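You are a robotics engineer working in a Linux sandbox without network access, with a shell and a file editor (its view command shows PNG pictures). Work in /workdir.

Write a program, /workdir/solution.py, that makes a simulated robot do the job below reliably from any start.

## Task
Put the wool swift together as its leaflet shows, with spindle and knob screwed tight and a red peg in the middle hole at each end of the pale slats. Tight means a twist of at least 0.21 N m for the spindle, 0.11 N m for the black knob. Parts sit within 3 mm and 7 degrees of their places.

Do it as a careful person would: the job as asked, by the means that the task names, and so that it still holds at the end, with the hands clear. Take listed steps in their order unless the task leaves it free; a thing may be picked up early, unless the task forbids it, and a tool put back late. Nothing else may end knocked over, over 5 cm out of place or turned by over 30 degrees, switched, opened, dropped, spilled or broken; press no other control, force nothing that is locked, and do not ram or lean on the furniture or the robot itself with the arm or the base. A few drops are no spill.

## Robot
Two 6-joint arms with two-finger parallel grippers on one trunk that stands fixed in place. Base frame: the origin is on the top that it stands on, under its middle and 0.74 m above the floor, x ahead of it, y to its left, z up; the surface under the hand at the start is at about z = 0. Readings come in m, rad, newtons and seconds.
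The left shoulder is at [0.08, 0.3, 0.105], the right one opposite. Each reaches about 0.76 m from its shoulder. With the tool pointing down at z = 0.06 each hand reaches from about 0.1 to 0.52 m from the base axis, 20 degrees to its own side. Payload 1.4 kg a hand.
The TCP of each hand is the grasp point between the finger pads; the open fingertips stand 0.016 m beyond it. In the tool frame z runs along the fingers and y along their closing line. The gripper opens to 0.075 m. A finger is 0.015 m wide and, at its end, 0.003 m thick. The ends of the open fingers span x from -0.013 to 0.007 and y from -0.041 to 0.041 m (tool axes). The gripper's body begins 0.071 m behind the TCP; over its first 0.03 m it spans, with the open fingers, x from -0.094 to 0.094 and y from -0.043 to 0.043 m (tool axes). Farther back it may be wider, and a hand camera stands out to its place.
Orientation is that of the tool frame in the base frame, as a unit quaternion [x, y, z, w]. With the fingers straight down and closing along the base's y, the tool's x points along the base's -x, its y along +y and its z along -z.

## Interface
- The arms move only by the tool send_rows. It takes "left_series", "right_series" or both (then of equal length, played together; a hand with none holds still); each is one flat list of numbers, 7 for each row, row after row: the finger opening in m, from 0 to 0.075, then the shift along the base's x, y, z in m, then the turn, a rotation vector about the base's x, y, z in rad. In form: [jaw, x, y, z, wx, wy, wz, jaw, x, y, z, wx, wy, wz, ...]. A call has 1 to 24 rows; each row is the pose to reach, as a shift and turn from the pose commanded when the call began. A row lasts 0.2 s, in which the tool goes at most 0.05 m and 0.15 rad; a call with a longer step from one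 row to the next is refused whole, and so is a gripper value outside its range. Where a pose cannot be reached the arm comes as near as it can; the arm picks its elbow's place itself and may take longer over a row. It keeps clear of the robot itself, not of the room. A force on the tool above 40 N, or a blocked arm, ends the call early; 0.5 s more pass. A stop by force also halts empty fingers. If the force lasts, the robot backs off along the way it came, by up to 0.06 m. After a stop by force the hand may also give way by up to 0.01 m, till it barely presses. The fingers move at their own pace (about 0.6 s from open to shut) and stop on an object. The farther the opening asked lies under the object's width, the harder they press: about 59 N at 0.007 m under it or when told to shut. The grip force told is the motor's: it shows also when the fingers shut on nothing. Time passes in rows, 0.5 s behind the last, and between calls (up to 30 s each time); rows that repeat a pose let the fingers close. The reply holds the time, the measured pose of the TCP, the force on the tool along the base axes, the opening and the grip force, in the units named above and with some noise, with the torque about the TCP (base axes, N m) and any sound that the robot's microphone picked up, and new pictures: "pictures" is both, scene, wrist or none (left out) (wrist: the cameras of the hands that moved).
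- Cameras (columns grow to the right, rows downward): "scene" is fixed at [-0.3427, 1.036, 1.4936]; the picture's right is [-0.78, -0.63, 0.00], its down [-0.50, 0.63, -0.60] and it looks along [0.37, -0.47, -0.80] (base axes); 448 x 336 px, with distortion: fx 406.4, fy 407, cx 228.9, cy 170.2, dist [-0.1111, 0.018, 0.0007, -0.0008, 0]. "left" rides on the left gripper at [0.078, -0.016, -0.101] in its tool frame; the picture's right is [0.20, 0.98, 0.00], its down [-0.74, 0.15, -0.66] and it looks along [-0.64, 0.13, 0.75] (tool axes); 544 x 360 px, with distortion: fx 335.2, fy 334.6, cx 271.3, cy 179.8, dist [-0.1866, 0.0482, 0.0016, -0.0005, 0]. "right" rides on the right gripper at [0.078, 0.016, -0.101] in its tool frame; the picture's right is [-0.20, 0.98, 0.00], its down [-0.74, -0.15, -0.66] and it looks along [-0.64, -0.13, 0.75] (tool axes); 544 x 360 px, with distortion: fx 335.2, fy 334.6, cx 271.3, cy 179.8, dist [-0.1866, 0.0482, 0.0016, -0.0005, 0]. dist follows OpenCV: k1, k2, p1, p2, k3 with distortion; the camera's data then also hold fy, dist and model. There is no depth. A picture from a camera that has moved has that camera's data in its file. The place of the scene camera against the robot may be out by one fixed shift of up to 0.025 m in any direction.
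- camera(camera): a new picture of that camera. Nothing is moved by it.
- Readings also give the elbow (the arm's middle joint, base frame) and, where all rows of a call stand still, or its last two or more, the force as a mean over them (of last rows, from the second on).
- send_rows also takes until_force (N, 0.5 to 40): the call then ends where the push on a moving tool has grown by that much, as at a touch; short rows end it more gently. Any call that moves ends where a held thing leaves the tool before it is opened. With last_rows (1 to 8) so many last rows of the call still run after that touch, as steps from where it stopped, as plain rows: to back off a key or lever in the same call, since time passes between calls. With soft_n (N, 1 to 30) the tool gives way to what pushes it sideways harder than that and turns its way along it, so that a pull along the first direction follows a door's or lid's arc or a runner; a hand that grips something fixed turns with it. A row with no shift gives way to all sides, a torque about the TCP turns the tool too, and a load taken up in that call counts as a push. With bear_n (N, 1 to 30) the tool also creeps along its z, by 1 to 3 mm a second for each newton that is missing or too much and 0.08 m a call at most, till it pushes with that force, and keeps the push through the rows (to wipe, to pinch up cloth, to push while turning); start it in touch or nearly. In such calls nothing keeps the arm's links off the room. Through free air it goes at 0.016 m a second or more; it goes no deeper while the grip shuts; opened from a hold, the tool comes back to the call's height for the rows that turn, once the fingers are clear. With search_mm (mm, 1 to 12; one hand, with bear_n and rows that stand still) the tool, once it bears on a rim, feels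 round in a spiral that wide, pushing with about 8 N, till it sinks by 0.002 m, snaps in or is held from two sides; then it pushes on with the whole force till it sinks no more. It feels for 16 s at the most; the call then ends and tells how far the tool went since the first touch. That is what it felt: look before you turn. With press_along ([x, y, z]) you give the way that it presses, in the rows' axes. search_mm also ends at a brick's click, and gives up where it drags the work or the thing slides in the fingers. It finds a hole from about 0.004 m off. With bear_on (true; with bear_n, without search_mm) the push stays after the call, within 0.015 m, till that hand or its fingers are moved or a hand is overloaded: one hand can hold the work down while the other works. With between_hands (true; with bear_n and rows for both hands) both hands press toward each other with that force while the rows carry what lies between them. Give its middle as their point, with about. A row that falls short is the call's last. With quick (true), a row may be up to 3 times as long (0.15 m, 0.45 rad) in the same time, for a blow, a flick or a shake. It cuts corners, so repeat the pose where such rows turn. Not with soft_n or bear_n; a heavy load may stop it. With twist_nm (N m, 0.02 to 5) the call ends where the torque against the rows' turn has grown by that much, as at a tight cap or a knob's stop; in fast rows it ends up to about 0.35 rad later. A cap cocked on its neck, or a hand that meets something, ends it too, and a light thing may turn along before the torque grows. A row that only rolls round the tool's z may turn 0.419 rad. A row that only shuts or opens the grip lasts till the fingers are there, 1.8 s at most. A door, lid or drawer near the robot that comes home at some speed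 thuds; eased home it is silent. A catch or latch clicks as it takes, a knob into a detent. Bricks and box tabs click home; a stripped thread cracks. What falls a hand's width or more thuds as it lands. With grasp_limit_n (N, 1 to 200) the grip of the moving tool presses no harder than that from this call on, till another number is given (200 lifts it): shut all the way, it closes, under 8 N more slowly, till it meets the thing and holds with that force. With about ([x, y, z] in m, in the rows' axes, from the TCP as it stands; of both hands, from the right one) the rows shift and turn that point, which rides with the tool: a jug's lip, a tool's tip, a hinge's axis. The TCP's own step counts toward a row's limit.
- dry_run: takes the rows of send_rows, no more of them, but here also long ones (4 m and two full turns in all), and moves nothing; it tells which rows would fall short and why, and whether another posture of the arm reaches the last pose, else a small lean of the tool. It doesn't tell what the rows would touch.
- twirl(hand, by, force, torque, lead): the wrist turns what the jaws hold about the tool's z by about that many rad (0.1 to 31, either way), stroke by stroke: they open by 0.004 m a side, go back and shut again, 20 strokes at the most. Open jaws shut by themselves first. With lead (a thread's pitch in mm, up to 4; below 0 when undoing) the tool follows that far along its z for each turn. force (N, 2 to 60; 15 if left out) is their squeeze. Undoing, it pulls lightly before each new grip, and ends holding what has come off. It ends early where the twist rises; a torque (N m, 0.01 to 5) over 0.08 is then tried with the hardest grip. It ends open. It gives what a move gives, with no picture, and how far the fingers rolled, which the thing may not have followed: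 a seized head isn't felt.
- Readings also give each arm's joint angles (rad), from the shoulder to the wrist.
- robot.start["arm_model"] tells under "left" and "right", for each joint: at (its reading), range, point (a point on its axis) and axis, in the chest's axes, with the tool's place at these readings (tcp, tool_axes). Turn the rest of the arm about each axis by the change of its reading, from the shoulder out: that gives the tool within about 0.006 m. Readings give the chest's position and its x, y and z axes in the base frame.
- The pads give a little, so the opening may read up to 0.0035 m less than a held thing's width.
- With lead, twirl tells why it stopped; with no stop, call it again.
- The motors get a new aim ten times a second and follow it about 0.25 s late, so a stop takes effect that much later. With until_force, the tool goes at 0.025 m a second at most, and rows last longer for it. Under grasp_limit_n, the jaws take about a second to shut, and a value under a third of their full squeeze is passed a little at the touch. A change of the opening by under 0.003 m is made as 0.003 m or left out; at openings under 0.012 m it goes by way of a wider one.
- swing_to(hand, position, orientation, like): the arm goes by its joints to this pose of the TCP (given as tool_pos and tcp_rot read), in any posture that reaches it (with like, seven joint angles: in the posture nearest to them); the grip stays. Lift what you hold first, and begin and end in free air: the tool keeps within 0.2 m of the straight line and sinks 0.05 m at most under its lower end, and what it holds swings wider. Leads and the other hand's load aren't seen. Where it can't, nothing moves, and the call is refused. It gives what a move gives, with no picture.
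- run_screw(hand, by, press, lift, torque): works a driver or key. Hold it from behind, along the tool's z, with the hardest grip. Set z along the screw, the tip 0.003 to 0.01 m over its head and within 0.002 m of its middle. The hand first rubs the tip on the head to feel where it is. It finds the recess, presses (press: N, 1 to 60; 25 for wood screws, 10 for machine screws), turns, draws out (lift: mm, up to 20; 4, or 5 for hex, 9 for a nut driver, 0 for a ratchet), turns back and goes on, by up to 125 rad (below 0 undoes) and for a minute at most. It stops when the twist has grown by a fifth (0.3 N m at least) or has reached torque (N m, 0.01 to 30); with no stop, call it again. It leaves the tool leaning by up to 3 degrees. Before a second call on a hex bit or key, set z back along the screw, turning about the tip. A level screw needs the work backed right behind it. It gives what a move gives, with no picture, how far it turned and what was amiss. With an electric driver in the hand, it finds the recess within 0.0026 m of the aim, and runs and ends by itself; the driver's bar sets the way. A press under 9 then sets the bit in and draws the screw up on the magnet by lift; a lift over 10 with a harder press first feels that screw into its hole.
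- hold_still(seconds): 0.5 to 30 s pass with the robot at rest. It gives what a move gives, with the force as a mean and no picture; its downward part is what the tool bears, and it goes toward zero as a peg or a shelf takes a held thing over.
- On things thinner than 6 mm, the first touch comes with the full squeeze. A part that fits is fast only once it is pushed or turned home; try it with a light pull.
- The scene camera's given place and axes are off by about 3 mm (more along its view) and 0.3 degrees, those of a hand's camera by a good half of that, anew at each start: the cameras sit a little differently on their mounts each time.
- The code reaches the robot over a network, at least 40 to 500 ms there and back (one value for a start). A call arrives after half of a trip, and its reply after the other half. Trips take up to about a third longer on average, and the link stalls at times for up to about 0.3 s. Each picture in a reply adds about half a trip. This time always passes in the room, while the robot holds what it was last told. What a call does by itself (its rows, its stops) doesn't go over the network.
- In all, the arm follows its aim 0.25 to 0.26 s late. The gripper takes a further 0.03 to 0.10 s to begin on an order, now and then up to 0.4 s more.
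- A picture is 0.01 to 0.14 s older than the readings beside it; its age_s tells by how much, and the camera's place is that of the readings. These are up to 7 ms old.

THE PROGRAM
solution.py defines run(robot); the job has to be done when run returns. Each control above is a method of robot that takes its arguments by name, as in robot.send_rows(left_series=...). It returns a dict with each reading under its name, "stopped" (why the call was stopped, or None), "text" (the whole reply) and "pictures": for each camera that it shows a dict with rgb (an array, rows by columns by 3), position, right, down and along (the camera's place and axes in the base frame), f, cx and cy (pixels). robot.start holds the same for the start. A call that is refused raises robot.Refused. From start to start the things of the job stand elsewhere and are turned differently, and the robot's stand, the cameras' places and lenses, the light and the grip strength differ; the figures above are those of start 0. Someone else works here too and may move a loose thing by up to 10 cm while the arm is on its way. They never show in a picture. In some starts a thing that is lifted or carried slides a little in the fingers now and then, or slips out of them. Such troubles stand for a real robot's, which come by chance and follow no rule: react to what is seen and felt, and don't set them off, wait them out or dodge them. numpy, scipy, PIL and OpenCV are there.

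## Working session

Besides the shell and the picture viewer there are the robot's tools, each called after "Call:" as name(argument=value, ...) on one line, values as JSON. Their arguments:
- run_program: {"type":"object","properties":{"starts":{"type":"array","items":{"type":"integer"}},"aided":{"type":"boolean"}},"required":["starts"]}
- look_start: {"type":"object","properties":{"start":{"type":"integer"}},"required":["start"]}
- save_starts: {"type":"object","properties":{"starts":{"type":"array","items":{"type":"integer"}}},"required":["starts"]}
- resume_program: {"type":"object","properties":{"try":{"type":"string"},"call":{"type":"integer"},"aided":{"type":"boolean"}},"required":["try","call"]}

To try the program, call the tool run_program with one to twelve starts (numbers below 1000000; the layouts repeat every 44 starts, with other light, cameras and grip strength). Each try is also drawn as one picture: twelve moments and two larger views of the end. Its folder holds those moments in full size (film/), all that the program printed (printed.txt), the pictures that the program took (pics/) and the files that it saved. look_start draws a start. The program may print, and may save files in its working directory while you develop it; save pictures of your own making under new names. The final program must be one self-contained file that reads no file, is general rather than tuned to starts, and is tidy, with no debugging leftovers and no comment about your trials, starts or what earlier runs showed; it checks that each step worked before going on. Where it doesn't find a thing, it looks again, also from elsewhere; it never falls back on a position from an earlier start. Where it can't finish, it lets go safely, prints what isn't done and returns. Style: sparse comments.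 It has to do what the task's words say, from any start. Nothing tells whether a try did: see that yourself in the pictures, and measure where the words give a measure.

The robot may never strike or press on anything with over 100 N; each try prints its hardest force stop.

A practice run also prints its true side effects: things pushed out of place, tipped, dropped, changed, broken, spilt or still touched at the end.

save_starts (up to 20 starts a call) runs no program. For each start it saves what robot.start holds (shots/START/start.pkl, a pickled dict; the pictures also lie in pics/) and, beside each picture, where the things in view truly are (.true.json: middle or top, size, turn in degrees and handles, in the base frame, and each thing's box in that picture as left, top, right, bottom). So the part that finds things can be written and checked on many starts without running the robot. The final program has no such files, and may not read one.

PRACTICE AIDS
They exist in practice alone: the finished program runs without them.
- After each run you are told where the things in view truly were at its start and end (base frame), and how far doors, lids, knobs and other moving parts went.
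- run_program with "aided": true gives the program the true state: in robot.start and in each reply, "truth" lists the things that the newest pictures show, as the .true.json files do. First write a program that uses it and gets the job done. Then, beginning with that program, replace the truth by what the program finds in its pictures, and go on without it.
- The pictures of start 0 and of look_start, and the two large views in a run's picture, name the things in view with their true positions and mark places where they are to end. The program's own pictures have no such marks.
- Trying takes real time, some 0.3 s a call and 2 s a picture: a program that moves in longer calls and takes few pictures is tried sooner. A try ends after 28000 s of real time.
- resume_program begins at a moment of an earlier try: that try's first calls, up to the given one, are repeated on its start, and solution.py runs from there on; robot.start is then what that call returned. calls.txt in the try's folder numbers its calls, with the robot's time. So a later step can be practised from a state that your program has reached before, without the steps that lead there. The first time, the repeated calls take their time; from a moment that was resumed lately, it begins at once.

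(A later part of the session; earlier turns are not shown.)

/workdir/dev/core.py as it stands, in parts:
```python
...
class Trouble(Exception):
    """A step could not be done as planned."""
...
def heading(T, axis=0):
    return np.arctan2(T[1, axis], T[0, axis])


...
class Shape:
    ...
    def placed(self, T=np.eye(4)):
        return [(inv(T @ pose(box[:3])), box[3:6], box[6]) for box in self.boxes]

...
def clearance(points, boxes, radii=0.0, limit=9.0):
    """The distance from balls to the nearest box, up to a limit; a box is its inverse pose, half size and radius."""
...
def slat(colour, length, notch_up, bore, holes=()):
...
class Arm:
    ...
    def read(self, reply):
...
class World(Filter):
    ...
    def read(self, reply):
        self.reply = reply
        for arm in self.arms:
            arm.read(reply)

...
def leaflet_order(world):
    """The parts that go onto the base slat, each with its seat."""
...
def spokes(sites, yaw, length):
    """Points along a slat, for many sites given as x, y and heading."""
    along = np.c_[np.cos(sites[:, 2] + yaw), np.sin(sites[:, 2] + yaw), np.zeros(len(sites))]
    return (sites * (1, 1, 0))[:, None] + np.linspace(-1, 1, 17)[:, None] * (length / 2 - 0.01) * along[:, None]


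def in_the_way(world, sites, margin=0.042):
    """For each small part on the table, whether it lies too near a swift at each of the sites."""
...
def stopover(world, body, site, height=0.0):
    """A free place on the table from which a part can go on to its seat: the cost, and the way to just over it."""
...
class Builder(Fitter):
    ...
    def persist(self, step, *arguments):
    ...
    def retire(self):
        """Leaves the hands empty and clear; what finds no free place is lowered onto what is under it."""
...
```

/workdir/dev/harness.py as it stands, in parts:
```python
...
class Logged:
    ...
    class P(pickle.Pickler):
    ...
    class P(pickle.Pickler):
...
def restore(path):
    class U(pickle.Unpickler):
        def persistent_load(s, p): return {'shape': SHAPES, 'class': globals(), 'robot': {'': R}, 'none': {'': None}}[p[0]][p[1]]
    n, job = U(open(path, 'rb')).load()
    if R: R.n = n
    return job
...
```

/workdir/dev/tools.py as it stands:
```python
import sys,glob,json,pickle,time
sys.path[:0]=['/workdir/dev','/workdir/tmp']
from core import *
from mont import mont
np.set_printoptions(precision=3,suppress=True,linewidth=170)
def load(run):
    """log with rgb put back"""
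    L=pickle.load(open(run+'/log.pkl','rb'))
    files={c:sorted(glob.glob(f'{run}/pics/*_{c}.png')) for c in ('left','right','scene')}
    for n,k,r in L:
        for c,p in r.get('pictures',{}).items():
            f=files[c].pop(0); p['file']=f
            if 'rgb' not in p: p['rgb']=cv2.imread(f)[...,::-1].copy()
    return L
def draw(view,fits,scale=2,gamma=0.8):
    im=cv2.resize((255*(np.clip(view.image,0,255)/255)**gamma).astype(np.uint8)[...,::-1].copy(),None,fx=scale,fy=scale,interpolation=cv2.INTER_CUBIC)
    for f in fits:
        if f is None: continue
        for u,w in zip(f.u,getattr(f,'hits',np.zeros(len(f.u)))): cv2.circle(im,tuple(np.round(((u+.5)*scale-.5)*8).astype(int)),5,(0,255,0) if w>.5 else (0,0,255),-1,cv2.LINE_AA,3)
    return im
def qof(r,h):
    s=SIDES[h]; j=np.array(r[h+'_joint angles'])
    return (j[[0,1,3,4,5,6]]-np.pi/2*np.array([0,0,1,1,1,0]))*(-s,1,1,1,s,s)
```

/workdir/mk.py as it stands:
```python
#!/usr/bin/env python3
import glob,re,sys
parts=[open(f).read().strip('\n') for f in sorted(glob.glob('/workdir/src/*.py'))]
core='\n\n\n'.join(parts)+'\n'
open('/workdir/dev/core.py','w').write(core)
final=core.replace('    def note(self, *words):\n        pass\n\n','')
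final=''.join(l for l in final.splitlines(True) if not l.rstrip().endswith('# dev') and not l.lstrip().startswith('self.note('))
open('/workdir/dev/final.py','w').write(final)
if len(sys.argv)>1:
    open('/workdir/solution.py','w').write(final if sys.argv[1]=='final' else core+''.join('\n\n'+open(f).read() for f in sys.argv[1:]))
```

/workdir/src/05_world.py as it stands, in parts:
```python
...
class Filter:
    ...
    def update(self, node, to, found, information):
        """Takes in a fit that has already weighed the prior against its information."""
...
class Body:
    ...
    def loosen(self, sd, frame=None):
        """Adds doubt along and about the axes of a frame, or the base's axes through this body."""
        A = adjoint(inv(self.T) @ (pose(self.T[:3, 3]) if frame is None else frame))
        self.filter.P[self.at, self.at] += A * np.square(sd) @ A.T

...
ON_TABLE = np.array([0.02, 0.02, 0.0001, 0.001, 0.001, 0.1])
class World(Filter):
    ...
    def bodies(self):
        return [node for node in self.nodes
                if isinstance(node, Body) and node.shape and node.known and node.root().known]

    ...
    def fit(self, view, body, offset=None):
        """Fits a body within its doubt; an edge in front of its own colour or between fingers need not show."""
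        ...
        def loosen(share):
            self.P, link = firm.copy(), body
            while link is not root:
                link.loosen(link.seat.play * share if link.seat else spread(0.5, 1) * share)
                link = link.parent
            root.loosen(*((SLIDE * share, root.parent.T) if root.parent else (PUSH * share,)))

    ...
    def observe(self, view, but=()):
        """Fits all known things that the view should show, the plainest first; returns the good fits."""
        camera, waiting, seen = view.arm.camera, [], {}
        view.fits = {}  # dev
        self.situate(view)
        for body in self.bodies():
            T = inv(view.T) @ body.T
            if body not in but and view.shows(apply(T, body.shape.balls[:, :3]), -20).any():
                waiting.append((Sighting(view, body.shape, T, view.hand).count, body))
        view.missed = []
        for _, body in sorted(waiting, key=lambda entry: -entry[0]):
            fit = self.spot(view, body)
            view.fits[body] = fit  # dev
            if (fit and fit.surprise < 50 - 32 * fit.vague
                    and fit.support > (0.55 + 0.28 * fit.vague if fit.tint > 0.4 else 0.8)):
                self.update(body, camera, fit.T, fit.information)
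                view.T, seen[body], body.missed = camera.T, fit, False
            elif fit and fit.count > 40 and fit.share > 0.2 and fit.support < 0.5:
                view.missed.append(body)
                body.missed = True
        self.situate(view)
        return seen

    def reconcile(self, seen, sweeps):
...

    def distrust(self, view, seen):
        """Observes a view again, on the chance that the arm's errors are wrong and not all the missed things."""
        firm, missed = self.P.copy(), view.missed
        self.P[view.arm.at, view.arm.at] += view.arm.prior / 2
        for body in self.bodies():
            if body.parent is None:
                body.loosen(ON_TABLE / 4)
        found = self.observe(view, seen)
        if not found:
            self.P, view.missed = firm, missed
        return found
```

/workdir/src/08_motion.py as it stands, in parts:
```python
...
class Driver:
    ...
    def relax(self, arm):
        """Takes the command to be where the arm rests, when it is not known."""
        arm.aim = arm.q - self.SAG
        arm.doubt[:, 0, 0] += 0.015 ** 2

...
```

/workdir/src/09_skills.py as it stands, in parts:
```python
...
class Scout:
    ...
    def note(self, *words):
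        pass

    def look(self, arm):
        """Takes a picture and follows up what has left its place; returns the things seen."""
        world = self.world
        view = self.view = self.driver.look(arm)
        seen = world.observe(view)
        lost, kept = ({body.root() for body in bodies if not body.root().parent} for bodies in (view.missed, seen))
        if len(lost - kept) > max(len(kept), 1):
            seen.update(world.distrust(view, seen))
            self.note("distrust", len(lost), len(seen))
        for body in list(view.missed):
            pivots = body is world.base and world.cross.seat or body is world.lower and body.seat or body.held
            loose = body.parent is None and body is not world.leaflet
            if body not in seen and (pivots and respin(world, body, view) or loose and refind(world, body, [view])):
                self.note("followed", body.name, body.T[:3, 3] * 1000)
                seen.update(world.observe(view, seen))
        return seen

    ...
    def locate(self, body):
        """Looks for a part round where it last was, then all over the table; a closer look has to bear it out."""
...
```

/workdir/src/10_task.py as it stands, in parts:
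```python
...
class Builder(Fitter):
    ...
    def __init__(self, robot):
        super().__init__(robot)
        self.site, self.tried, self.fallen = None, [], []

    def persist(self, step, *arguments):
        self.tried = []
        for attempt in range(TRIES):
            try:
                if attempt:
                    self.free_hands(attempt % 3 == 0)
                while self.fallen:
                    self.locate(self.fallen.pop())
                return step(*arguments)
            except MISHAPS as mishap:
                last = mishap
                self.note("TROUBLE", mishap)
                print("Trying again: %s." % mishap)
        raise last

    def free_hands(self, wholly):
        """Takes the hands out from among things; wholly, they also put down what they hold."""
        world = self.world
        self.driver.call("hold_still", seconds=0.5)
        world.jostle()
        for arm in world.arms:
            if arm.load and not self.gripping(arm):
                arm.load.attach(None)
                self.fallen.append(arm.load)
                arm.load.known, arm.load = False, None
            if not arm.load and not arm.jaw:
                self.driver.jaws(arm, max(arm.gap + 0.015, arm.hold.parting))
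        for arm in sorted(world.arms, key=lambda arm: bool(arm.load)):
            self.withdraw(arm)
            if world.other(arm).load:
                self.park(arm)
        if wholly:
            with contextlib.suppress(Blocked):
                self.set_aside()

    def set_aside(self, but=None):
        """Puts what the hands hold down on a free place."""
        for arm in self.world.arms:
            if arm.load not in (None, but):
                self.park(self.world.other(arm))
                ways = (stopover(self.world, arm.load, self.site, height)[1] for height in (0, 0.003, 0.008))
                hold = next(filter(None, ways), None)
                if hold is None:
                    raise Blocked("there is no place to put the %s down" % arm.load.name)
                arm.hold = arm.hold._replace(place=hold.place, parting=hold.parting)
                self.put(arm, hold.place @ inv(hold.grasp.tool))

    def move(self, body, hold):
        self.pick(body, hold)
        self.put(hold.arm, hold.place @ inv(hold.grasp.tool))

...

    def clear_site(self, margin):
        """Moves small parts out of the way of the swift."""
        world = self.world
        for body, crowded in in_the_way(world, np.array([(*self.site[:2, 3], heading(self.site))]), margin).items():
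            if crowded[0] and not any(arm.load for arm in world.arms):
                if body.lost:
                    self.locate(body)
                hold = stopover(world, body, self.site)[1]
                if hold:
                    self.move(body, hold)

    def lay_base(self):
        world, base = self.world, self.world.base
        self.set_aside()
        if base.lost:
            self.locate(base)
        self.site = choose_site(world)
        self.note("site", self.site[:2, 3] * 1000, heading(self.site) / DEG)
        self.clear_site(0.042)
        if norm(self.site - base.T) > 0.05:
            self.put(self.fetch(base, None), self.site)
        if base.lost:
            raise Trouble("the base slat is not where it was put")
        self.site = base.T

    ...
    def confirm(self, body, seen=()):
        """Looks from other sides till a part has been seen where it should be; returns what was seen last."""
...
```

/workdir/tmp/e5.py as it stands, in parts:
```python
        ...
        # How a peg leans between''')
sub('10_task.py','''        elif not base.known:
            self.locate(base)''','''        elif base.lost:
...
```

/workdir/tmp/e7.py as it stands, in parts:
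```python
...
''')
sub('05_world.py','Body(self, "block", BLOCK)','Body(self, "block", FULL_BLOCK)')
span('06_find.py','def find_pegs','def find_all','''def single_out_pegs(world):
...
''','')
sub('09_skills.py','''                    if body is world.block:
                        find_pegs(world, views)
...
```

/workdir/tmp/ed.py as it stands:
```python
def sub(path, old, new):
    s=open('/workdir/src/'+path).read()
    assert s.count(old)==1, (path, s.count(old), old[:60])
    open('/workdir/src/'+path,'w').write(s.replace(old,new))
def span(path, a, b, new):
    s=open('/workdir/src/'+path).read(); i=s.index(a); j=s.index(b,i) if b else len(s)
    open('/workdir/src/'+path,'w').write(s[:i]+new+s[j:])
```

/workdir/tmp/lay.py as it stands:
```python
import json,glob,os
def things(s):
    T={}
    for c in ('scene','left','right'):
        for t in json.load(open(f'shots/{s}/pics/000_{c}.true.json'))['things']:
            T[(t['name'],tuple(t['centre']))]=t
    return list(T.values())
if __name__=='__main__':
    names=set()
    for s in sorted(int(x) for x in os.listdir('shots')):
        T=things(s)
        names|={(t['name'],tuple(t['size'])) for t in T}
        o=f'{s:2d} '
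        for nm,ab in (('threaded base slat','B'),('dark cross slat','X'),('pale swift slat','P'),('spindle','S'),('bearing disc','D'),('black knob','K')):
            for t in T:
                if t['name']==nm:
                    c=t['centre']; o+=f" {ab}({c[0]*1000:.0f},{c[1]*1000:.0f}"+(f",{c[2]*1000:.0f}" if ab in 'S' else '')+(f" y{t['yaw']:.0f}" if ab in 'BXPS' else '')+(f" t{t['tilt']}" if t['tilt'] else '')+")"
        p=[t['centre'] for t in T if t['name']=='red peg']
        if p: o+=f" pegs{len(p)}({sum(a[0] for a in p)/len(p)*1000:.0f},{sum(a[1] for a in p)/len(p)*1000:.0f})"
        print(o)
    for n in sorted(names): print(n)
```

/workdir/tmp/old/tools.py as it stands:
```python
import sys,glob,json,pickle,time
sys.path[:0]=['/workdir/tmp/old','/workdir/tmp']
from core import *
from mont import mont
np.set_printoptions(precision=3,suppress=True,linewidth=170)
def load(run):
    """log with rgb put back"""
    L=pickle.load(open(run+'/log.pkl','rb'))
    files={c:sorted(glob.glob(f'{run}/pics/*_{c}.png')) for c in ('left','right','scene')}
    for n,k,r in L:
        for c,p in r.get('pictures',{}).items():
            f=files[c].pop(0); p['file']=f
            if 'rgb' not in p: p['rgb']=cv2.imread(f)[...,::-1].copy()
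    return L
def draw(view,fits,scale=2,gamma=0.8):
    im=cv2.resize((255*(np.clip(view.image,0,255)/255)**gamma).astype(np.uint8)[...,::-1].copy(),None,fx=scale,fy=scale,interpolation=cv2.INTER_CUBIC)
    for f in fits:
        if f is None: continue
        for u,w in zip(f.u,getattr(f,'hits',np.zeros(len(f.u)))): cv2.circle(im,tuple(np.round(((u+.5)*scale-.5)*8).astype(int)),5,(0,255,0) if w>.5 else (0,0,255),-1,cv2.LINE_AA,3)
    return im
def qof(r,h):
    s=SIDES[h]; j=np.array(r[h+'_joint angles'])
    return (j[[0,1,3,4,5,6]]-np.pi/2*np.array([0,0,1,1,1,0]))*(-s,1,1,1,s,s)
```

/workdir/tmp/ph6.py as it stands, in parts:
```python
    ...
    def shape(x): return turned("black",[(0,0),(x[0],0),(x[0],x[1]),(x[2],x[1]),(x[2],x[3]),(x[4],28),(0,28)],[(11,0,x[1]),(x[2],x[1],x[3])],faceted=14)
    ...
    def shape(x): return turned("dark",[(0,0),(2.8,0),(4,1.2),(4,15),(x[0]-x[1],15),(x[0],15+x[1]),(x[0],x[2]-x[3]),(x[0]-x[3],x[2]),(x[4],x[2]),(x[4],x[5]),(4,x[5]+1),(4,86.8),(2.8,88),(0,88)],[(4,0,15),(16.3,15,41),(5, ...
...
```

```bash
cd /workdir && cat > tmp/e.py <<'E'
from ed import *
sub('10_task.py','self.site, self.tried, self.fallen = None, [], []','self.site, self.tried, self.sought = None, [], []')
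sub('10_task.py','''                while self.fallen:
                    self.locate(self.fallen.pop())
''','''                self.find_strays(attempt in (3, 6))
''')
sub('10_task.py','self.fallen.append(arm.load)','self.sought.append(arm.load)')
sub('10_task.py','''    def set_aside(self, but=None):''','''    def find_strays(self, thorough):
        """Looks for parts that have been dropped or moved, as they may now lie in the way."""
        world = self.world
        while self.sought:
            self.locate(self.sought.pop())
        for body in leaflet_order(world):
            if body.known and body.parent is None and (thorough or body.missed):
                if not world.cross.seat:
                    self.set_aside()
                if not any(arm.load for arm in world.arms):
                    self.note("stray", body.name)
                    try:
                        self.confirm(body)
                    except Trouble:
                        self.locate(body)

    def set_aside(self, but=None):''')
sub('10_task.py','''                body.missed = True
                break
        raise Trouble("the %s cannot be taken''','''                self.sought.append(body)
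                break
        raise Trouble("the %s cannot be taken''')
span('10_task.py','    def clear_site(self, margin):','    def lay_base','''    def clear_site(self, margin):
        """Moves loose parts out of the way of the swift."""
        world, site = self.world, np.array([(*self.site[:2, 3], heading(self.site))])
        crowd = [body for body, crowded in in_the_way(world, site, margin).items() if crowded[0]]
        crowd += [slat for slat in (world.lower, world.upper) if slat.known and not world.cross.seat
                  and clearance(spokes(site, np.pi / 2, 0.28) + Z * 0.008, slat.shape.placed(slat.T)).min() < 0.019]
        for body in crowd:
            if not any(arm.load for arm in world.arms):
                if body.lost:
                    self.locate(body)
                hold = stopover(world, body, self.site)[1]
                if hold:
                    self.move(body, hold)

''')
sub('05_world.py','''        view.missed = []
''','''        view.missed, view.strained = [], False
''')
sub('05_world.py','''                view.missed.append(body)
                body.missed = True
''','''                view.missed.append(body)
                body.missed = True
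            elif fit and fit.count > 80 and fit.support > 0.88 and fit.surprise > 50:
                view.strained = True
''')
span('05_world.py','    def distrust(self, view, seen):',None,'''    def distrust(self, view, seen):
        """Observes a view again, on the chance that the arms' errors are wrong and not the places of the things."""
        firm, missed = self.P.copy(), view.missed
        for arm in self.arms:
            if arm is view.arm or arm.load:
                self.P[arm.at, arm.at] += arm.prior / 2
        for body in self.bodies():
            if body.parent is None:
                body.loosen(ON_TABLE / 4)
        found = self.observe(view, seen)
        if found:
            return {**found, **self.observe(view, found)}
        self.P, view.missed = firm, missed
        return seen
''')
sub('09_skills.py','''        if len(lost - kept) > max(len(kept), 1):
            seen.update(world.distrust(view, seen))''','''        if view.strained or len(lost - kept) > max(len(kept), 1):
            seen = world.distrust(view, seen)''')
E
cd tmp && python3 e.py && cd .. && cat dev/x4.py dev/full.py; cat tmp/tw.py | head -40; cat tmp/st.py; ls runs/031_start113/ck_*; ls runs/031_start30/ck_*
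```

```text
def main(robot):
    job = restore('/workdir/runs/028_start62/ck_310.pkl'); w = job.world
    w.read(robot.start)
    for a in w.arms: job.driver.relax(a); a.jaw = 0.075
    w.knob.reset(None, flat(0.34, 0.379) @ KNOB.rests[3], ON_TABLE); w.knob.missed = True
    job.persist(job.stack, 6)
    job.retire()
def main(robot):
    final_run(robot)
import sys; sys.path.insert(0,'/workdir/dev')
from tools import *
import os; os.chdir('/workdir')
from lay import things
def truth_world(s):
    w=World(pickle.load(open(f'shots/{s}/start.pkl','rb'))); T=things(s); w.trace=[]
    for a in w.arms: a.q=rest_posture(a); a.shift(0)
    by=lambda n:[t for t in T if t['name']==n]
    F=lambda t,z=0:flat(*t['centre'][:2],t['yaw']*DEG,z); sd=spread(1,1)
    for t in by('threaded base slat'): w.base.reset(None,F(t),sd)
    for t in by('dark cross slat'): w.cross.reset(None,F(t),sd)
    for t in by('pale swift slat'): (w.upper if t['tilt']>90 else w.lower).reset(None,F(t),sd)
    for t,b in zip(by('bearing disc'),w.discs): b.reset(None,F(t),sd)
    for t in by('black knob'): w.knob.reset(None,F(t),sd)
    P=by('red peg'); c=np.mean([t['centre'] for t in P],0); yaw=(P[0]['yaw']-90)*DEG
    w.block.reset(None,flat(c[0],c[1],yaw)@flat(-0.03,0),sd)
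    for p,h in zip(w.pegs,BLOCK_PEGS): p.reset(w.block,h,sd)
    for t in by('spindle'):
        if t['tilt']>45: w.spindle.reset(None,F(t)@flat(0,0,np.pi/2)@flat(-0.016,0)@SPINDLE.rests[0],sd)
        else: w.spindle.reset(w.block,BLOCK_SPINDLE,sd)
    L=by('wool swift leaflet')
    x,y=(L[0]['centre'][:2] if L else (0.64,c[1]+0.28))
    w.leaflet.reset(None,flat(x-0.097,y)@LEAFLET.rests[0],sd)
    w.heights=np.zeros(TABLE[::2,::2].shape[:2])
    for t in T:
        if 'reel' in t['name'] or 'column' in t['name']: w.heights[norm(TABLE[::2,::2,:2]-t['centre'][:2],axis=2)<0.022]=t['size'][2]+0.01
    w.tidy(); return w
def sketch(w,site,size=330):
    im=np.full((size*82//156,size,3),255,np.uint8); k=size/1.56
    px=lambda P:np.round(np.c_[(0.84-P[:,1])*k,(0.76-P[:,0])*k]*8).astype(np.int32)
    def poly(shape,T,col,fill=True):
        for b in shape.boxes:
            if b[6]>0 and abs(T[2,2])>0.9: cv2.circle(im,tuple(px(apply(T,b[None,:3]))[0]),int(b[3]*k*8),col,-1,cv2.LINE_AA,3); continue
            h=cv2.convexHull(px(apply(T,b[:3]+b[3:6]*np.array(list(itertools.product((-1,1),repeat=3))))))
            cv2.fillConvexPoly(im,h,col,cv2.LINE_AA,3) if fill else cv2.polylines(im,[h],True,col,1,cv2.LINE_AA,3)
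    C={'dark':(30,60,110),'pale':(120,200,230),'white':(200,200,200),'black':(0,0,0),'red':(0,0,255)}
    poly(STAND,np.eye(4),(150,150,150))
    for p in TABLE[::2,::2][w.heights>0]: cv2.circle(im,tuple(px(p[None])[0]),8,(0,200,0),-1,8,3)
    for b in [w.block]+[b for b in w.bodies() if b is not w.block]: poly(b.shape,b.T,C[b.shape.colour],b is not w.base)
    if site is not None:
import re,glob,collections
for run in open('tmp/all.txt').read().split():
    out=[]; big=0; n=0; started=False
    for l in open(run+'/dbg.txt'):
        if 'DONE survey' in l: started=True
        if not started: continue
        n+=bool(re.search(r' v\d+ [lr]',l))
        for m in re.finditer(r'(!?)(M?)([a-z]{3}):(\d+),([\d.]+),([\d.]+),(\d+)',l):
            c,s,t,u=int(m[4]),float(m[5]),float(m[6]),int(m[7])
            if c>80 and s>=0.88 and u>=50 and m[1]: out.append(f"{m[3]}{u}@{l.split()[0]}")
            big+=c>60 and s>0.8 and u>25
    print(run[5:],n,big,' '.join(out[:9]),len(out) if len(out)>9 else '')
runs/031_start113/ck_134.pkl
runs/031_start113/ck_268.pkl
runs/031_start113/ck_27.pkl
runs/031_start113/ck_300.pkl
runs/031_start113/ck_331.pkl
runs/031_start113/ck_44.pkl
runs/031_start30/ck_21.pkl
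runs/031_start30/ck_41.pkl
```

```bash
cd /workdir && cat > dev/x5.py <<'E'
def main(robot):
    t = robot.start['time_s']
    job = restore('/workdir/runs/031_start30/ck_41.pkl' if t < 200 else '/workdir/runs/031_start113/ck_331.pkl'); w = job.world
    job.sought = []
    w.read(robot.start)
    for a in w.arms: job.driver.relax(a)
    for index in range(7):
        if not list(leaflet_order(w))[index].seat:
            job.persist(job.stack, index)
            if t < 200: break
            if index == 4: break
    job.retire()
E
./mk.py dev/harness.py dev/x5.py && cat src/08_motion.py && grep -n -E "DONE|TROUBLE" runs/031_start113/dbg.txt | cut -c1-120 | head -20
```

```text
# ---------------------------------------------------------------- moving

class Driver:
    """Sends the arms along paths of true postures, leading each joint by what its friction holds back."""

    SAG = np.array([0, 6, 2, 0, 0, 0]) * MM
    DRAG = np.array([7, 14, 13, 12, 11, 11]) * MM
    STIFFNESS = np.array([80, 80, 80, 10, 10, 10])

    def __init__(self, robot, world):
        self.robot, self.world = robot, world
        for arm in world.arms:
            arm.jaw, arm.drag = 0.075, self.DRAG.copy()
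            arm.doubt = np.tile(np.diag([0.0, 0.003 ** 2]), (6, 1, 1))
            self.relax(arm)

    def call(self, name, **options):
        try:
            reply = getattr(self.robot, name)(**options)
        except self.robot.Refused as refusal:
            raise Trouble("the robot refused a move: %s" % refusal) from None
        self.world.read(reply)
        return reply

    def look(self, arm):
        picture = self.robot.camera(camera=arm.name)["pictures"][arm.name]
        return self.world.develop(arm, picture)

    def aims(self, arm, postures, push=0.0):
        """The commands that take the joints through some postures, and how far each ran since it turned."""
        aims, run, last = [], np.zeros(6), arm.q
        for posture, push in zip(postures, np.broadcast_to(push, len(postures))):
            step = posture - arm.bend(posture - arm.posture + arm.q) - last
            step *= abs(step) > 0.001
            run, last = step + run * (run * step >= 0), last + step
            bearing = push and push * jacobian(arm.side, last, forward(arm.side, last)[:3, 3])[2] / self.STIFFNESS
            aims.append(np.clip(last - self.SAG + arm.drag * np.sign(run) - bearing, LOW + 0.03, HIGH - 0.03))
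        return aims, run

    def send(self, aims, **options):
        """Plays rows of commanded postures, for one arm or both; returns the reply and whether all ran."""
        paths = np.array([[arm.aim, *rows] for arm, rows in aims.items()]).transpose(1, 0, 2)
        rows, pace = [], 0.3 if options.get("quick") else 0.8
        for a, b in zip(paths, paths[1:]):
            n = int(max(self.strides(arm.side, *ends) for arm, *ends in zip(aims, a, b)) * pace) + 1
            rows += list(np.linspace(a, b, n + 1)[1:])
        for first in range(0, len(rows), 24):
            series = {}
            for arm, path in zip(aims, np.array(rows[first:first + 24]).transpose(1, 0, 2)):
                start, arm.aim = forward(arm.side, arm.aim), path[-1]
                series[arm.name + "_series"] = [
                    float(v) for T in forward(arm.side, path)
                    for v in (arm.jaw, *(T - start)[:3, 3], *rotvec(T[:3, :3] @ start[:3, :3].T))]
            reply = self.call("send_rows", **series, **options)
            if reply["stopped"] or "out of reach" in reply["text"]:
                for arm in aims:
                    self.relax(arm)
                return reply, False
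        return reply, True

    @staticmethod
    def strides(side, a, b):
        """How many rows a straight joint move takes at a brisk pace."""
        T = forward(side, np.linspace(a, b, 9))
        turns = norm(rotvec(T[1:, :3, :3] @ T[:-1, :3, :3].transpose(0, 2, 1)), axis=1)
        return 8 * max(norm(np.diff(T[:, :3, 3], axis=0), axis=1).max() / 0.038, turns.max() / 0.115)

    def relax(self, arm):
        """Takes the command to be where the arm rests, when it is not known."""
        arm.aim = arm.q - self.SAG
        arm.doubt[:, 0, 0] += 0.015 ** 2

    def follow(self, paths, touching=False, push=0.0, **options):
        """Moves along rows of postures; in the air it learns from where the joints come to rest."""
        plans = {arm: self.aims(arm, path, push) for arm, path in paths.items()}
        before = {arm: arm.q for arm in paths}
        reply, done = self.send({arm: aims + aims[-1:] for arm, (aims, _) in plans.items()}, **options)
        if not done:
            raise Stopped(reply["stopped"] or "a pose was out of reach")
        for arm, (aims, run) in plans.items():
            way = np.sign(run) * (abs(run) > 0.009)
            miss = arm.q - (aims[-1] + self.SAG - arm.drag * way)
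            if not touching:
                gone = min(norm(arm.q - before[arm]), 1)
                P = arm.doubt + np.diag([0.0007 ** 2 + 0.012 ** 2 * gone, 0.003 ** 2 * gone])
                H = np.c_[abs(way), -way]
                PH = np.einsum("nij,nj->ni", P, H)
                K = PH / ((PH * H).sum(1) + 0.0025 ** 2 + (0.004 * gone) ** 2)[:, None]
                arm.doubt = P - K[:, :, None] * PH[:, None]
                arm.aim = arm.aim + K[:, 0] * miss
                arm.drag = np.clip(arm.drag + K[:, 1] * miss, 0.003, 0.03)
        return reply

    def paced(self, sides, corners, speed=1.0):
        """Rows along straight joint moves, easing in and out of each, for one or more arms at once."""
        rows = []
        for a, b in zip(corners, corners[1:]):
            n = int(max(map(self.strides, sides, a, b)) / speed) + 2
            pace = np.minimum(np.minimum(np.arange(n) + 1, n - np.arange(n)) / 2, 1)
            rows += [np.add(a, t * np.subtract(b, a)) for t in np.cumsum(pace) / pace.sum()]
        return np.array(rows).transpose(1, 0, 2)

    def swing(self, goals):
        arms = list(goals)
        rows = self.paced([arm.side for arm in arms], [[arm.posture for arm in arms], list(goals.values())])
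        self.follow(dict(zip(arms, rows)))

    def balls(self, arm):
        balls = hand_balls(arm.side, arm.gap if arm.load else max(arm.gap, arm.jaw))
        if arm.load:
            held = arm.load.shape.balls
            balls = np.vstack([balls, np.c_[apply(arm.load.local, held[:, :3]), held[:, 3]]])
        return balls

    def posture(self, arm, T):
        q = arm.solve(T)
        if np.min(arm.leeway(q)) < 0:
            raise Trouble("the %s hand cannot reach that far" % arm.name)
        return q

    def travel(self, arm, goal):
        """Goes round the obstacles to a posture."""
        corners = Space(self.world, arm, [arm.load]).route(goal, self.balls(arm), self.world.rng)
        self.follow({arm: self.paced([arm.side], [[q] for q in corners], 0.8 if arm.load else 1)[0]})

    def straight(self, arm, T, step):
        shift, spin = (T - arm.T)[:3, 3], rotvec(T[:3, :3] @ arm.T[:3, :3].T)
        n = int(max(norm(shift) / step, norm(spin) / step / 4)) + 1
        return self.posture(arm, np.array([pose(arm.T[:3, 3] + shift * t, turn(spin * t) @ arm.T[:3, :3])
                                           for t in np.r_[np.arange(1, n), n - 0.25, n] / n]))

    def line(self, arm, T, step=0.012, **options):
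        return self.follow({arm: self.straight(arm, T, step)}, **options)

    def jaws(self, arm, opening):
        arm.jaw = float(np.clip(opening, 0, 0.075))
        self.send({arm: [arm.aim]})
92: 27    80 DONE survey
107: 44   139 DONE base slat
211:134   301 DONE cross slat
325:268   529 DONE spindle
359:300   581 DONE disc
391:331   638 DONE lower pale slat
399:338   655 TROUBLE the upper pale slat is not where it was
481:409   804 TROUBLE the upper pale slat is far from its place
482:411   810 TROUBLE there is no place to put the upper pale slat down
483:412   825 TROUBLE there is no place to put the upper pale slat down
484:413   851 TROUBLE there is no place to put the upper pale slat down
485:414   861 TROUBLE there is no place to put the upper pale slat down
486:415   873 TROUBLE there is no place to put the upper pale slat down
487:416   898 TROUBLE there is no place to put the upper pale slat down
488:417   910 TROUBLE there is no place to put the upper pale slat down
```

Call:
resume_program(try="031_start30", call=41)

```text
start 30: the program ran to its end; ended at 228 s after 62 calls; force stops 0; side effects: none; picture: runs/032_start30/film.png
truly, at the start (base frame, m): threaded base slat middle [0.422, 0.152, 0.009], turned -121.0 degrees; dark cross slat middle [0.31, 0.364, 0.009], turned -167.0 degrees; pale swift slat middle [0.45, 0.472, 0.009], turned -179.0 degrees; pale swift slat middle [0.364, 0.578, 0.009], turned -179.0 degrees; red peg middle [0.469, -0.131, 0.065], turned 70.0 degrees; red peg middle [0.522, -0.15, 0.065], turned 70.0 degrees; red peg middle [0.448, -0.187, 0.065], turned 70.0 degrees; red peg middle [0.502, -0.207, 0.065], turned 70.0 degrees; bearing disc middle [0.272, 0.173, 0.005], turned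 -175.0 degrees; bearing disc middle [0.348, -0.293, 0.005], turned 117.0 degrees; orange cotton reel middle [0.378, -0.37, 0.023], turned 90.0 degrees; yellow cotton reel middle [0.288, -0.375, 0.023], turned 90.0 degrees; green cotton reel middle [0.368, -0.445, 0.023], turned 90.0 degrees; peg block middle [0.457, -0.159, 0.013], turned -110.0 degrees; turned column middle [0.463, -0.47, 0.04], turned 90.0 degrees; red cotton reel middle [0.278, -0.45, 0.023], turned 90.0 degrees
truly, at the end (base frame, m): threaded base slat middle [0.235, 0.077, 0.009], turned 121.0 degrees; dark cross slat middle [0.235, 0.077, 0.009], turned -149.0 degrees; pale swift slat middle [0.45, 0.472, 0.009], turned -179.0 degrees; pale swift slat middle [0.364, 0.578, 0.009], turned -179.0 degrees; red peg middle [0.469, -0.131, 0.065], turned 70.0 degrees; red peg middle [0.522, -0.15, 0.065], turned 70.0 degrees; red peg middle [0.448, -0.187, 0.065], turned 70.0 degrees; bearing disc middle [0.272, 0.173, 0.005], turned -175.0 degrees; bearing disc middle [0.348, -0.293, 0.005], turned 117.0 degrees; spindle middle [0.294, -0.12, 0.016], turned -4.0 degrees; blue cotton reel middle [0.283, -0.525, 0.023], turned 90.0 degrees; red cotton reel middle [0.278, -0.45, 0.023], turned 90.0 degrees; purple cotton reel middle [0.373, -0.52, 0.023], turned 90.0 degrees; yellow cotton reel middle [0.288, -0.375, 0.023], turned 90.0 degrees; green cotton reel middle [0.368, -0.445, 0.023], turned 90.0 degrees; reel stand base middle [0.378, -0.69, 0.09], turned -90.0 degrees
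Trying again: the cross slat is not where it was.
Trying again: the cross slat is not where it was.
```

Call:
resume_program(try="031_start113", call=331)

```text
start 113: the program ran to its end; ended at 716 s after 38 calls; force stops 0; side effects: none; picture: runs/033_start113/film.png
truly, at the start (base frame, m): threaded base slat middle [0.318, 0.209, 0.009], turned 65.0 degrees; dark cross slat middle [0.353, 0.393, 0.009], turned -177.0 degrees; pale swift slat middle [0.295, 0.465, 0.009], turned 175.0 degrees; pale swift slat middle [0.458, 0.573, 0.009], turned 174.0 degrees; red peg middle [0.439, -0.134, 0.065], turned 88.0 degrees; red peg middle [0.496, -0.136, 0.065], turned 88.0 degrees; red peg middle [0.437, -0.194, 0.065], turned 88.0 degrees; red peg middle [0.494, -0.196, 0.065], turned 88.0 degrees; bearing disc middle [0.186, -0.069, 0.005], turned 76.0 degrees; bearing disc middle [0.372, -0.053, 0.005], turned 65.0 degrees; spindle middle [0.322, -0.143, 0.016], turned 140.0 degrees; black knob middle [0.177, -0.193, 0.014], turned -52.0 degrees; orange cotton reel middle [0.378, -0.37, 0.023], turned 90.0 degrees; yellow cotton reel middle [0.288, -0.375, 0.023], turned 90.0 degrees; peg block middle [0.437, -0.164, 0.013], turned -92.0 degrees; green cotton reel middle [0.368, -0.445, 0.023], turned 90.0 degrees
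truly, at the end (base frame, m): threaded base slat middle [0.25, 0.06, 0.009], turned 30.0 degrees; dark cross slat middle [0.25, 0.06, 0.009], turned 121.0 degrees; pale swift slat middle [0.251, 0.06, 0.062], turned 74.0 degrees; pale swift slat middle [0.25, 0.059, 0.062], turned 164.0 degrees; red peg middle [0.439, -0.134, 0.065], turned 88.0 degrees; red peg middle [0.496, -0.136, 0.065], turned 88.0 degrees; red peg middle [0.437, -0.194, 0.065], turned 88.0 degrees; red peg middle [0.494, -0.196, 0.065], turned 88.0 degrees; spindle middle [0.25, 0.06, 0.047], turned -79.0 degrees; black knob middle [0.177, -0.193, 0.014], turned -52.0 degrees; blue cotton reel middle [0.283, -0.525, 0.023], turned 90.0 degrees; red cotton reel middle [0.278, -0.45, 0.023], turned 90.0 degrees; purple cotton reel middle [0.373, -0.52, 0.023], turned 90.0 degrees; yellow cotton reel middle [0.288, -0.375, 0.023], turned 90.0 degrees; green cotton reel middle [0.368, -0.445, 0.023], turned 90.0 degrees; reel stand base middle [0.378, -0.69, 0.09], turned -90.0 degrees
Trying again: a pose was out of reach.
```

```bash
cd /workdir && ./dbg 032_start30 | head -40; echo; ./dbg 033_start113 | head -50; grep -n -B3 "out of reach" runs/031_start36/dbg.txt | cut -c1-420 | head -20
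```

```text
41 fetch cross slat 0.3667 inf
41 hold left [33. 0. 18.5] 0.0 0.054
43 v1 l !cro:133,0.06,0.0,0
43 TROUBLE the cross slat is not where it was
44 stray cross slat
45 watch left 1.1075 [ 0.52 0.41 -0.75] 0.243
46 v2 l !cro:262,0.03,0.0,0
46 followed cross slat [372.09 318.8 0. ]
46 fetch cross slat 0.4361 inf
46 hold left [30.91 0. 19.29] 0.2 0.054
48 v4 l !cro:141,0.37,0.3,1
48 TROUBLE the cross slat is not where it was
49 stray cross slat
50 watch left 1.0794 [ 0.58 0.31 -0.75] 0.2385
51 v5 l !cro:242,0.38,0.4,2
52 watch left 1.1096 [ 0.56 -0.52 -0.65] 0.2389
53 v6 l !cro:284,0.52,0.6,3
55 watch left 1.1973 [-0.09 0.76 -0.65] 0.2414
56 v7 l !cro:335,0.47,0.3,2
56 followed cross slat [268.59 296.64 0. ]
56 fetch cross slat 0.8859 inf
56 hold left [28.52 0. 19.59] 0.4 0.054
58 flip cross slat [0.99 0.76]
61 settle [-0.88 -1.01 -1.23]
62 settle [0.03 1.84 1.12]
64 grip 0.0337 0.034
70 watch right 1.5371 [-0.24 0.94 -0.26] 0.3049
72 v13 r Mupp:149,0.98,0.9,5
72 seen right [-2.82 0.75 12.42] [0.39 0.55 0.25]
73 seen left [-2.43 0.87 12.74] [0.25 0.25 0.19]
73 align 0 9.07 [-0.97 3.29 1.2 ] 10
75 v15 r Mupp:135,0.76,0.8,1
75 seen right [ 1.41 0.51 12.49] [0.31 0.37 0.17]
76 seen left [ 1.57 0.57 12.63] [0.21 0.24 0.16]
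76 align 1 1.52 [ 0.55 0.03 -0.08] 14
77 align 2 1.07 [-0.17 -0.05 0.07] 13
78 entry [ 0.33 -0.47 9.06] [-1.7 2. 0.4]
79 sink [ 0.06 -0.8 8.28] [-0.1 -1.5 4.7]
80 wiggle [ 1.92 -2.58 8.5 ] [-1.9 2.7 -0.9]
81 sink [ 1.76 -2.63 8.19] [-0.6 0.1 8.3]

331 fetch upper pale slat 1.3465 inf
331 hold left [28.52 0. 19.59] 0.4 0.054
332 < send_rows None right hand out of reach, approached as far as the arm can: row 7 (row 7: joint 4 at its end (1 is at the shoulder); short by 0.004 m and 0.017 rad)
332 TROUBLE a pose was out of reach
333 fetch upper pale slat 1.8425 inf
333 hold left [-47.09 0. 19.29] 0.2 0.054
337 v1 l !upp:268,0.98,1.0,60
337 distrust 0 1
337 flip upper pale slat [1. 0.88]
340 settle [0.04 0.06 1.66]
341 settle [1.02 0.95 1.28]
343 grip 0.0336 0.034
350 watch right 1.5191 [-0.24 0.94 -0.25] 0.3014
352 seen right [ 0.83 -0.29 35.61] [0.29 0.46 0.21]
353 v8 l cro:84,0.71,0.8,1 bas:51,0.69,0.9,0
353 seen left [ 1.39 -0.12 35.36] [0.15 0.2 0.11]
353 align 0 2.62 [0.26 1.66 0.24] 22
354 align 1 5.28 [-1.61 3.3 0.33] 3
355 align 2 0.92 [0.31 0.57 0.1 ] 22
356 entry [ 0.83 0.04 26.19] [-0.7 1. -1.8]
357 sink [ 0.46 -1.41 21.84] [ 1. -2.3 0.3]
358 sink [ 0.14 -0.78 13.4 ] [-0.5 -0.8 0.3]
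359 sink [-0.05 -0.56 1.59] [-0.1 0.2 0.2]
360 sink [-0.06 -0.57 -0.78] [ 0.1 -0.1 2.4]
361 v9 r spi:48,0.74,0.8,0
361 seen right [-0.42 -0.22 0.08] [0.43 0.73 0.31]
362 v10 l cro:116,0.70,0.7,5 bas:64,0.73,0.8,1
362 seen left [-0.53 0.09 -0.02] [0.17 0.15 0.11]
365 v11 l !bas:63,0.41,0.7,0
365 placed upper pale slat [-0.31 0.23 -0.18] 0.5277 90.1369
365 DONE upper pale slat
365 bas[250,61,0] kno[176,-193,0] dis[372,-52,0] peg[438,-194,10] peg[440,-134,10] peg[495,-195,10] peg[497,-135,10] blo[438,-164,0] lea[536,147,7]
369 real 112 cpu 5
181-122   321 v118 r 
182-122   321 seen right [ 3.29 -1.19 16.38] [1.83 1.32 0.33]
183-122   321 align 0 14.34 [ 0.23 -5.22  1.03] 14
184:123   326   < send_rows None right hand out of reach, approached as far as the arm can: row 10 (row 10: the arm would meet the robot's body; short by 0.007 m and 0.052 rad)
185:123   326 TROUBLE a pose was out of reach
--
380-341   746 grip 0.0386 0.04
381-343   748 v168 r 
382-345   753 v169 r 
383:346   757   < send_rows None left hand out of reach, approached as far as the arm can: row 11 (row 11: the arm can't take that pose from this posture; short by 0.004 m and 0.017 rad)
384:346   757 TROUBLE a pose was out of reach
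```

```bash
cd /workdir && ./vw 032_start30 3 0.8 1 2 3 4 5 7
```

```text
(no output)
```

View /workdir/tmp/a.png

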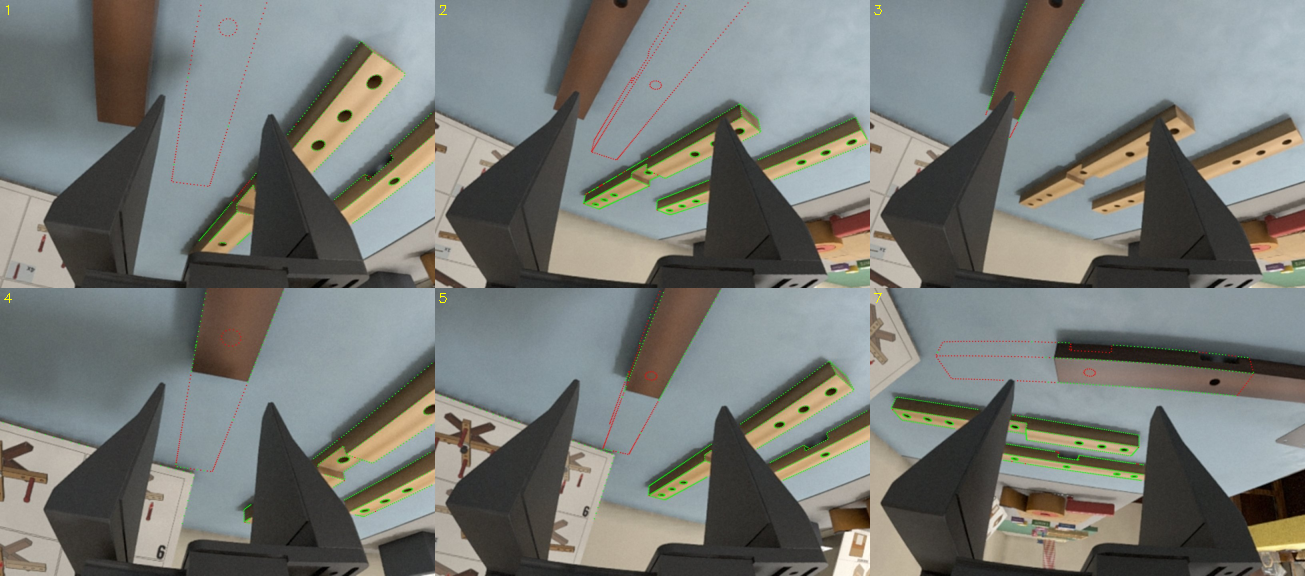

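```bash
cd /workdir && cat > tmp/e.py <<'E'
from ed import *
span('10_task.py','''        for body in leaflet_order(world):
            if body.known and body.parent is None and (thorough''','    def set_aside(','''        for body in leaflet_order(world):
            if body.known and body.parent is None:
                if thorough and not body.missed:
                    with contextlib.suppress(Trouble):
                        self.confirm(body)
                if body.missed and not world.cross.seat:
                    self.set_aside()
                if body.missed and not any(arm.load for arm in world.arms):
                    self.note("stray", body.name)
                    self.locate(body)

''')
E
cd tmp && python3 e.py && sed -i 's/^    for p,h in zip(w.pegs,BLOCK_PEGS): p.reset(w.block,h,sd)/    single_out_pegs(w)/' tw.py && cd .. && ./mk.py dev/harness.py dev/full.py && cat tmp/mock.py | head -70; cat tmp/par; wc -l tmp/all.txt
```

```text
from tw import *
import core,traceback
VERB=os.environ.get('V')
class MD(Driver):
    def __init__(s,w):
        s.world=w; s.rows=0; s.low=9
        for a in w.arms: a.jaw=0.075; a.gap=0.075; a.force=a.torque=[0,0,1]
    def call(s,*a,**k): pass
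    def follow(s,paths,touching=False,push=0,**k):
        for a,p in paths.items():
            s.rows+=len(p)+5; a.q=np.array(p[-1])-a.bend(np.array(p[-1]))
            if a.jaw: a.gap=a.jaw
            a.shift(0)
    def jaws(s,a,o):
        a.jaw=o; a.gap=o or (0.031 if s.screwing else a.hold.grasp.width)
class MB(Builder):
    def __init__(s,w):
        s.world=w; s.driver=MD(w); s.site=None; s.tried=[]; s.fallen=[]; s.log=[]; s.pics=0; s.driver.screwing=False
    def note(s,*a):
        if VERB and a[0] not in ('seen','sink','settle','align','entry','  turned','tighten','grip','stroke'): print('  ',*a)
        if a[0]=='TROUBLE': s.log.append('T:'+str(a[1]))
    def done(s,w): s.tried=[]
    def survey(s): pass
    def look(s,a): s.pics+=1; return {b:1 for b in s.world.bodies()}
    def move(s,b,h): s.log.append("relay "+b.name); super().move(b,h)
    def check_grasp(s,*a): pass
    def sink(s,a,tool,left): s.driver.line(a,tool(0)); return True
    def locate(s,b):
        s.log.append("locate "+b.name); b.missed=False
    def watch(s,a,*r,**k):
        x=super().watch(a,*r,**k)
        if x is None: o=s.world.other(a); s.log.append('noview '+(o.load.name+'@'+o.name[0]+str((r[0][:2]*1000).round().astype(int).tolist()) if o.load else '-'))
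        return x
    def screw(s,b,seat):
        s.driver.screwing=(b,seat); s.n=0
        try: super().screw(b,seat)
        finally: s.driver.screwing=False; s.log.append(f'{s.n}strokes')
    def twist_on(s,a,axis,span,*r):
        b,seat=s.driver.screwing; left=(b.local-seat.local)[2,3]/LEAD; s.n+=1
        s.wind(a,about(axis,[-max(min(left,span),0.01)],LEAD)@a.T,0)
        return left<span
def fill(w):
    rng=np.random.default_rng(1)
    for b in [w.spindle,*w.discs,w.knob]:
        while not b.known:
            T=flat(rng.uniform(0.1,0.45),rng.uniform(-0.35,0.1),rng.uniform(0,6))@b.shape.rests[0]
            sp=Space(w,w.arms[0])
            if sp.distance(apply(T,b.shape.balls[:,:3]),sp.boxes).min()>0.03: b.reset(None,T,spread(1,1))
def restore(path):
    SH={k:v for k,v in vars(core).items() if isinstance(v,Shape)}
    class U(pickle.Unpickler):
        def persistent_load(s,p): return {'shape':SH,'class':vars(core),'robot':{'':None},'none':{'':None}}[p[0]][p[1]]
    return U(open(path,'rb')).load()[1]
_route=Space.route
def route(sp,goal,balls,rng):
    try: return _route(sp,goal,balls,rng)
    except Blocked:
        if os.environ.get('B'):
            a=sp.arm; e=np.array([a.posture,goal]); T=a.stand@forward(a.side,e)
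            print('BLOCKED',a.name,a.load and a.load.name,T[:,:3,3]*1000,T[:,2,:3],'room',sp.room(e,balls)*1000,sp.room(e,balls,False)*1000,e,a.leeway(e))
            pickle.dump((sp,goal,balls),open('tmp/blk%s.pkl'%os.environ['B'],'wb')); raise SystemExit
        raise
Space.route=route
if __name__=='__main__':
    import io,contextlib
    for s in sys.argv[1:]:
        if s.isdigit(): w=truth_world(int(s)); fill(w)
        else:
            w=restore(s).world
            for a in w.arms: a.q=rest_posture(a); a.shift(0)
#!/bin/bash
# par OUT script  (args from stdin)
cd /workdir; export OMP_NUM_THREADS=1
xargs -P 2 -n 5 python3 $2 > $1 2>&1
sort $1 -o $1
50 tmp/all.txt
```

```bash
cd /workdir && sed -i 's/s.fallen=\[\]/s.sought=[]/' tmp/mock.py && cd tmp && OMP_NUM_THREADS=1 timeout 500 python3 mock.py 25 30 41 2>&1 | cut -c1-250; cd .. && cp -r src bak/src08
```

```text
25 ok 35s rows 2651 pics 128 ['9strokes', '13strokes', 'noview peg@r[267, 168]', 'noview peg@r[117, 82]']
30 ok 38s rows 2809 pics 126 ['9strokes', 'noview disc@l[247, -87]', 'noview lower pale slat@l[247, -87]', 'noview upper pale slat@l[247, -87]', '13strokes', 'noview -']
41 ok 44s rows 2921 pics 130 ['9strokes', 'noview lower pale slat@l[235, -25]', '13strokes']
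```

```bash
cd /workdir && (grep -v 027_start38 tmp/all.txt | nohup tmp/par tmp/o1.txt tmp/sv.py > /dev/null 2>&1 &) ; sleep 1; echo started
```

```text
started
```

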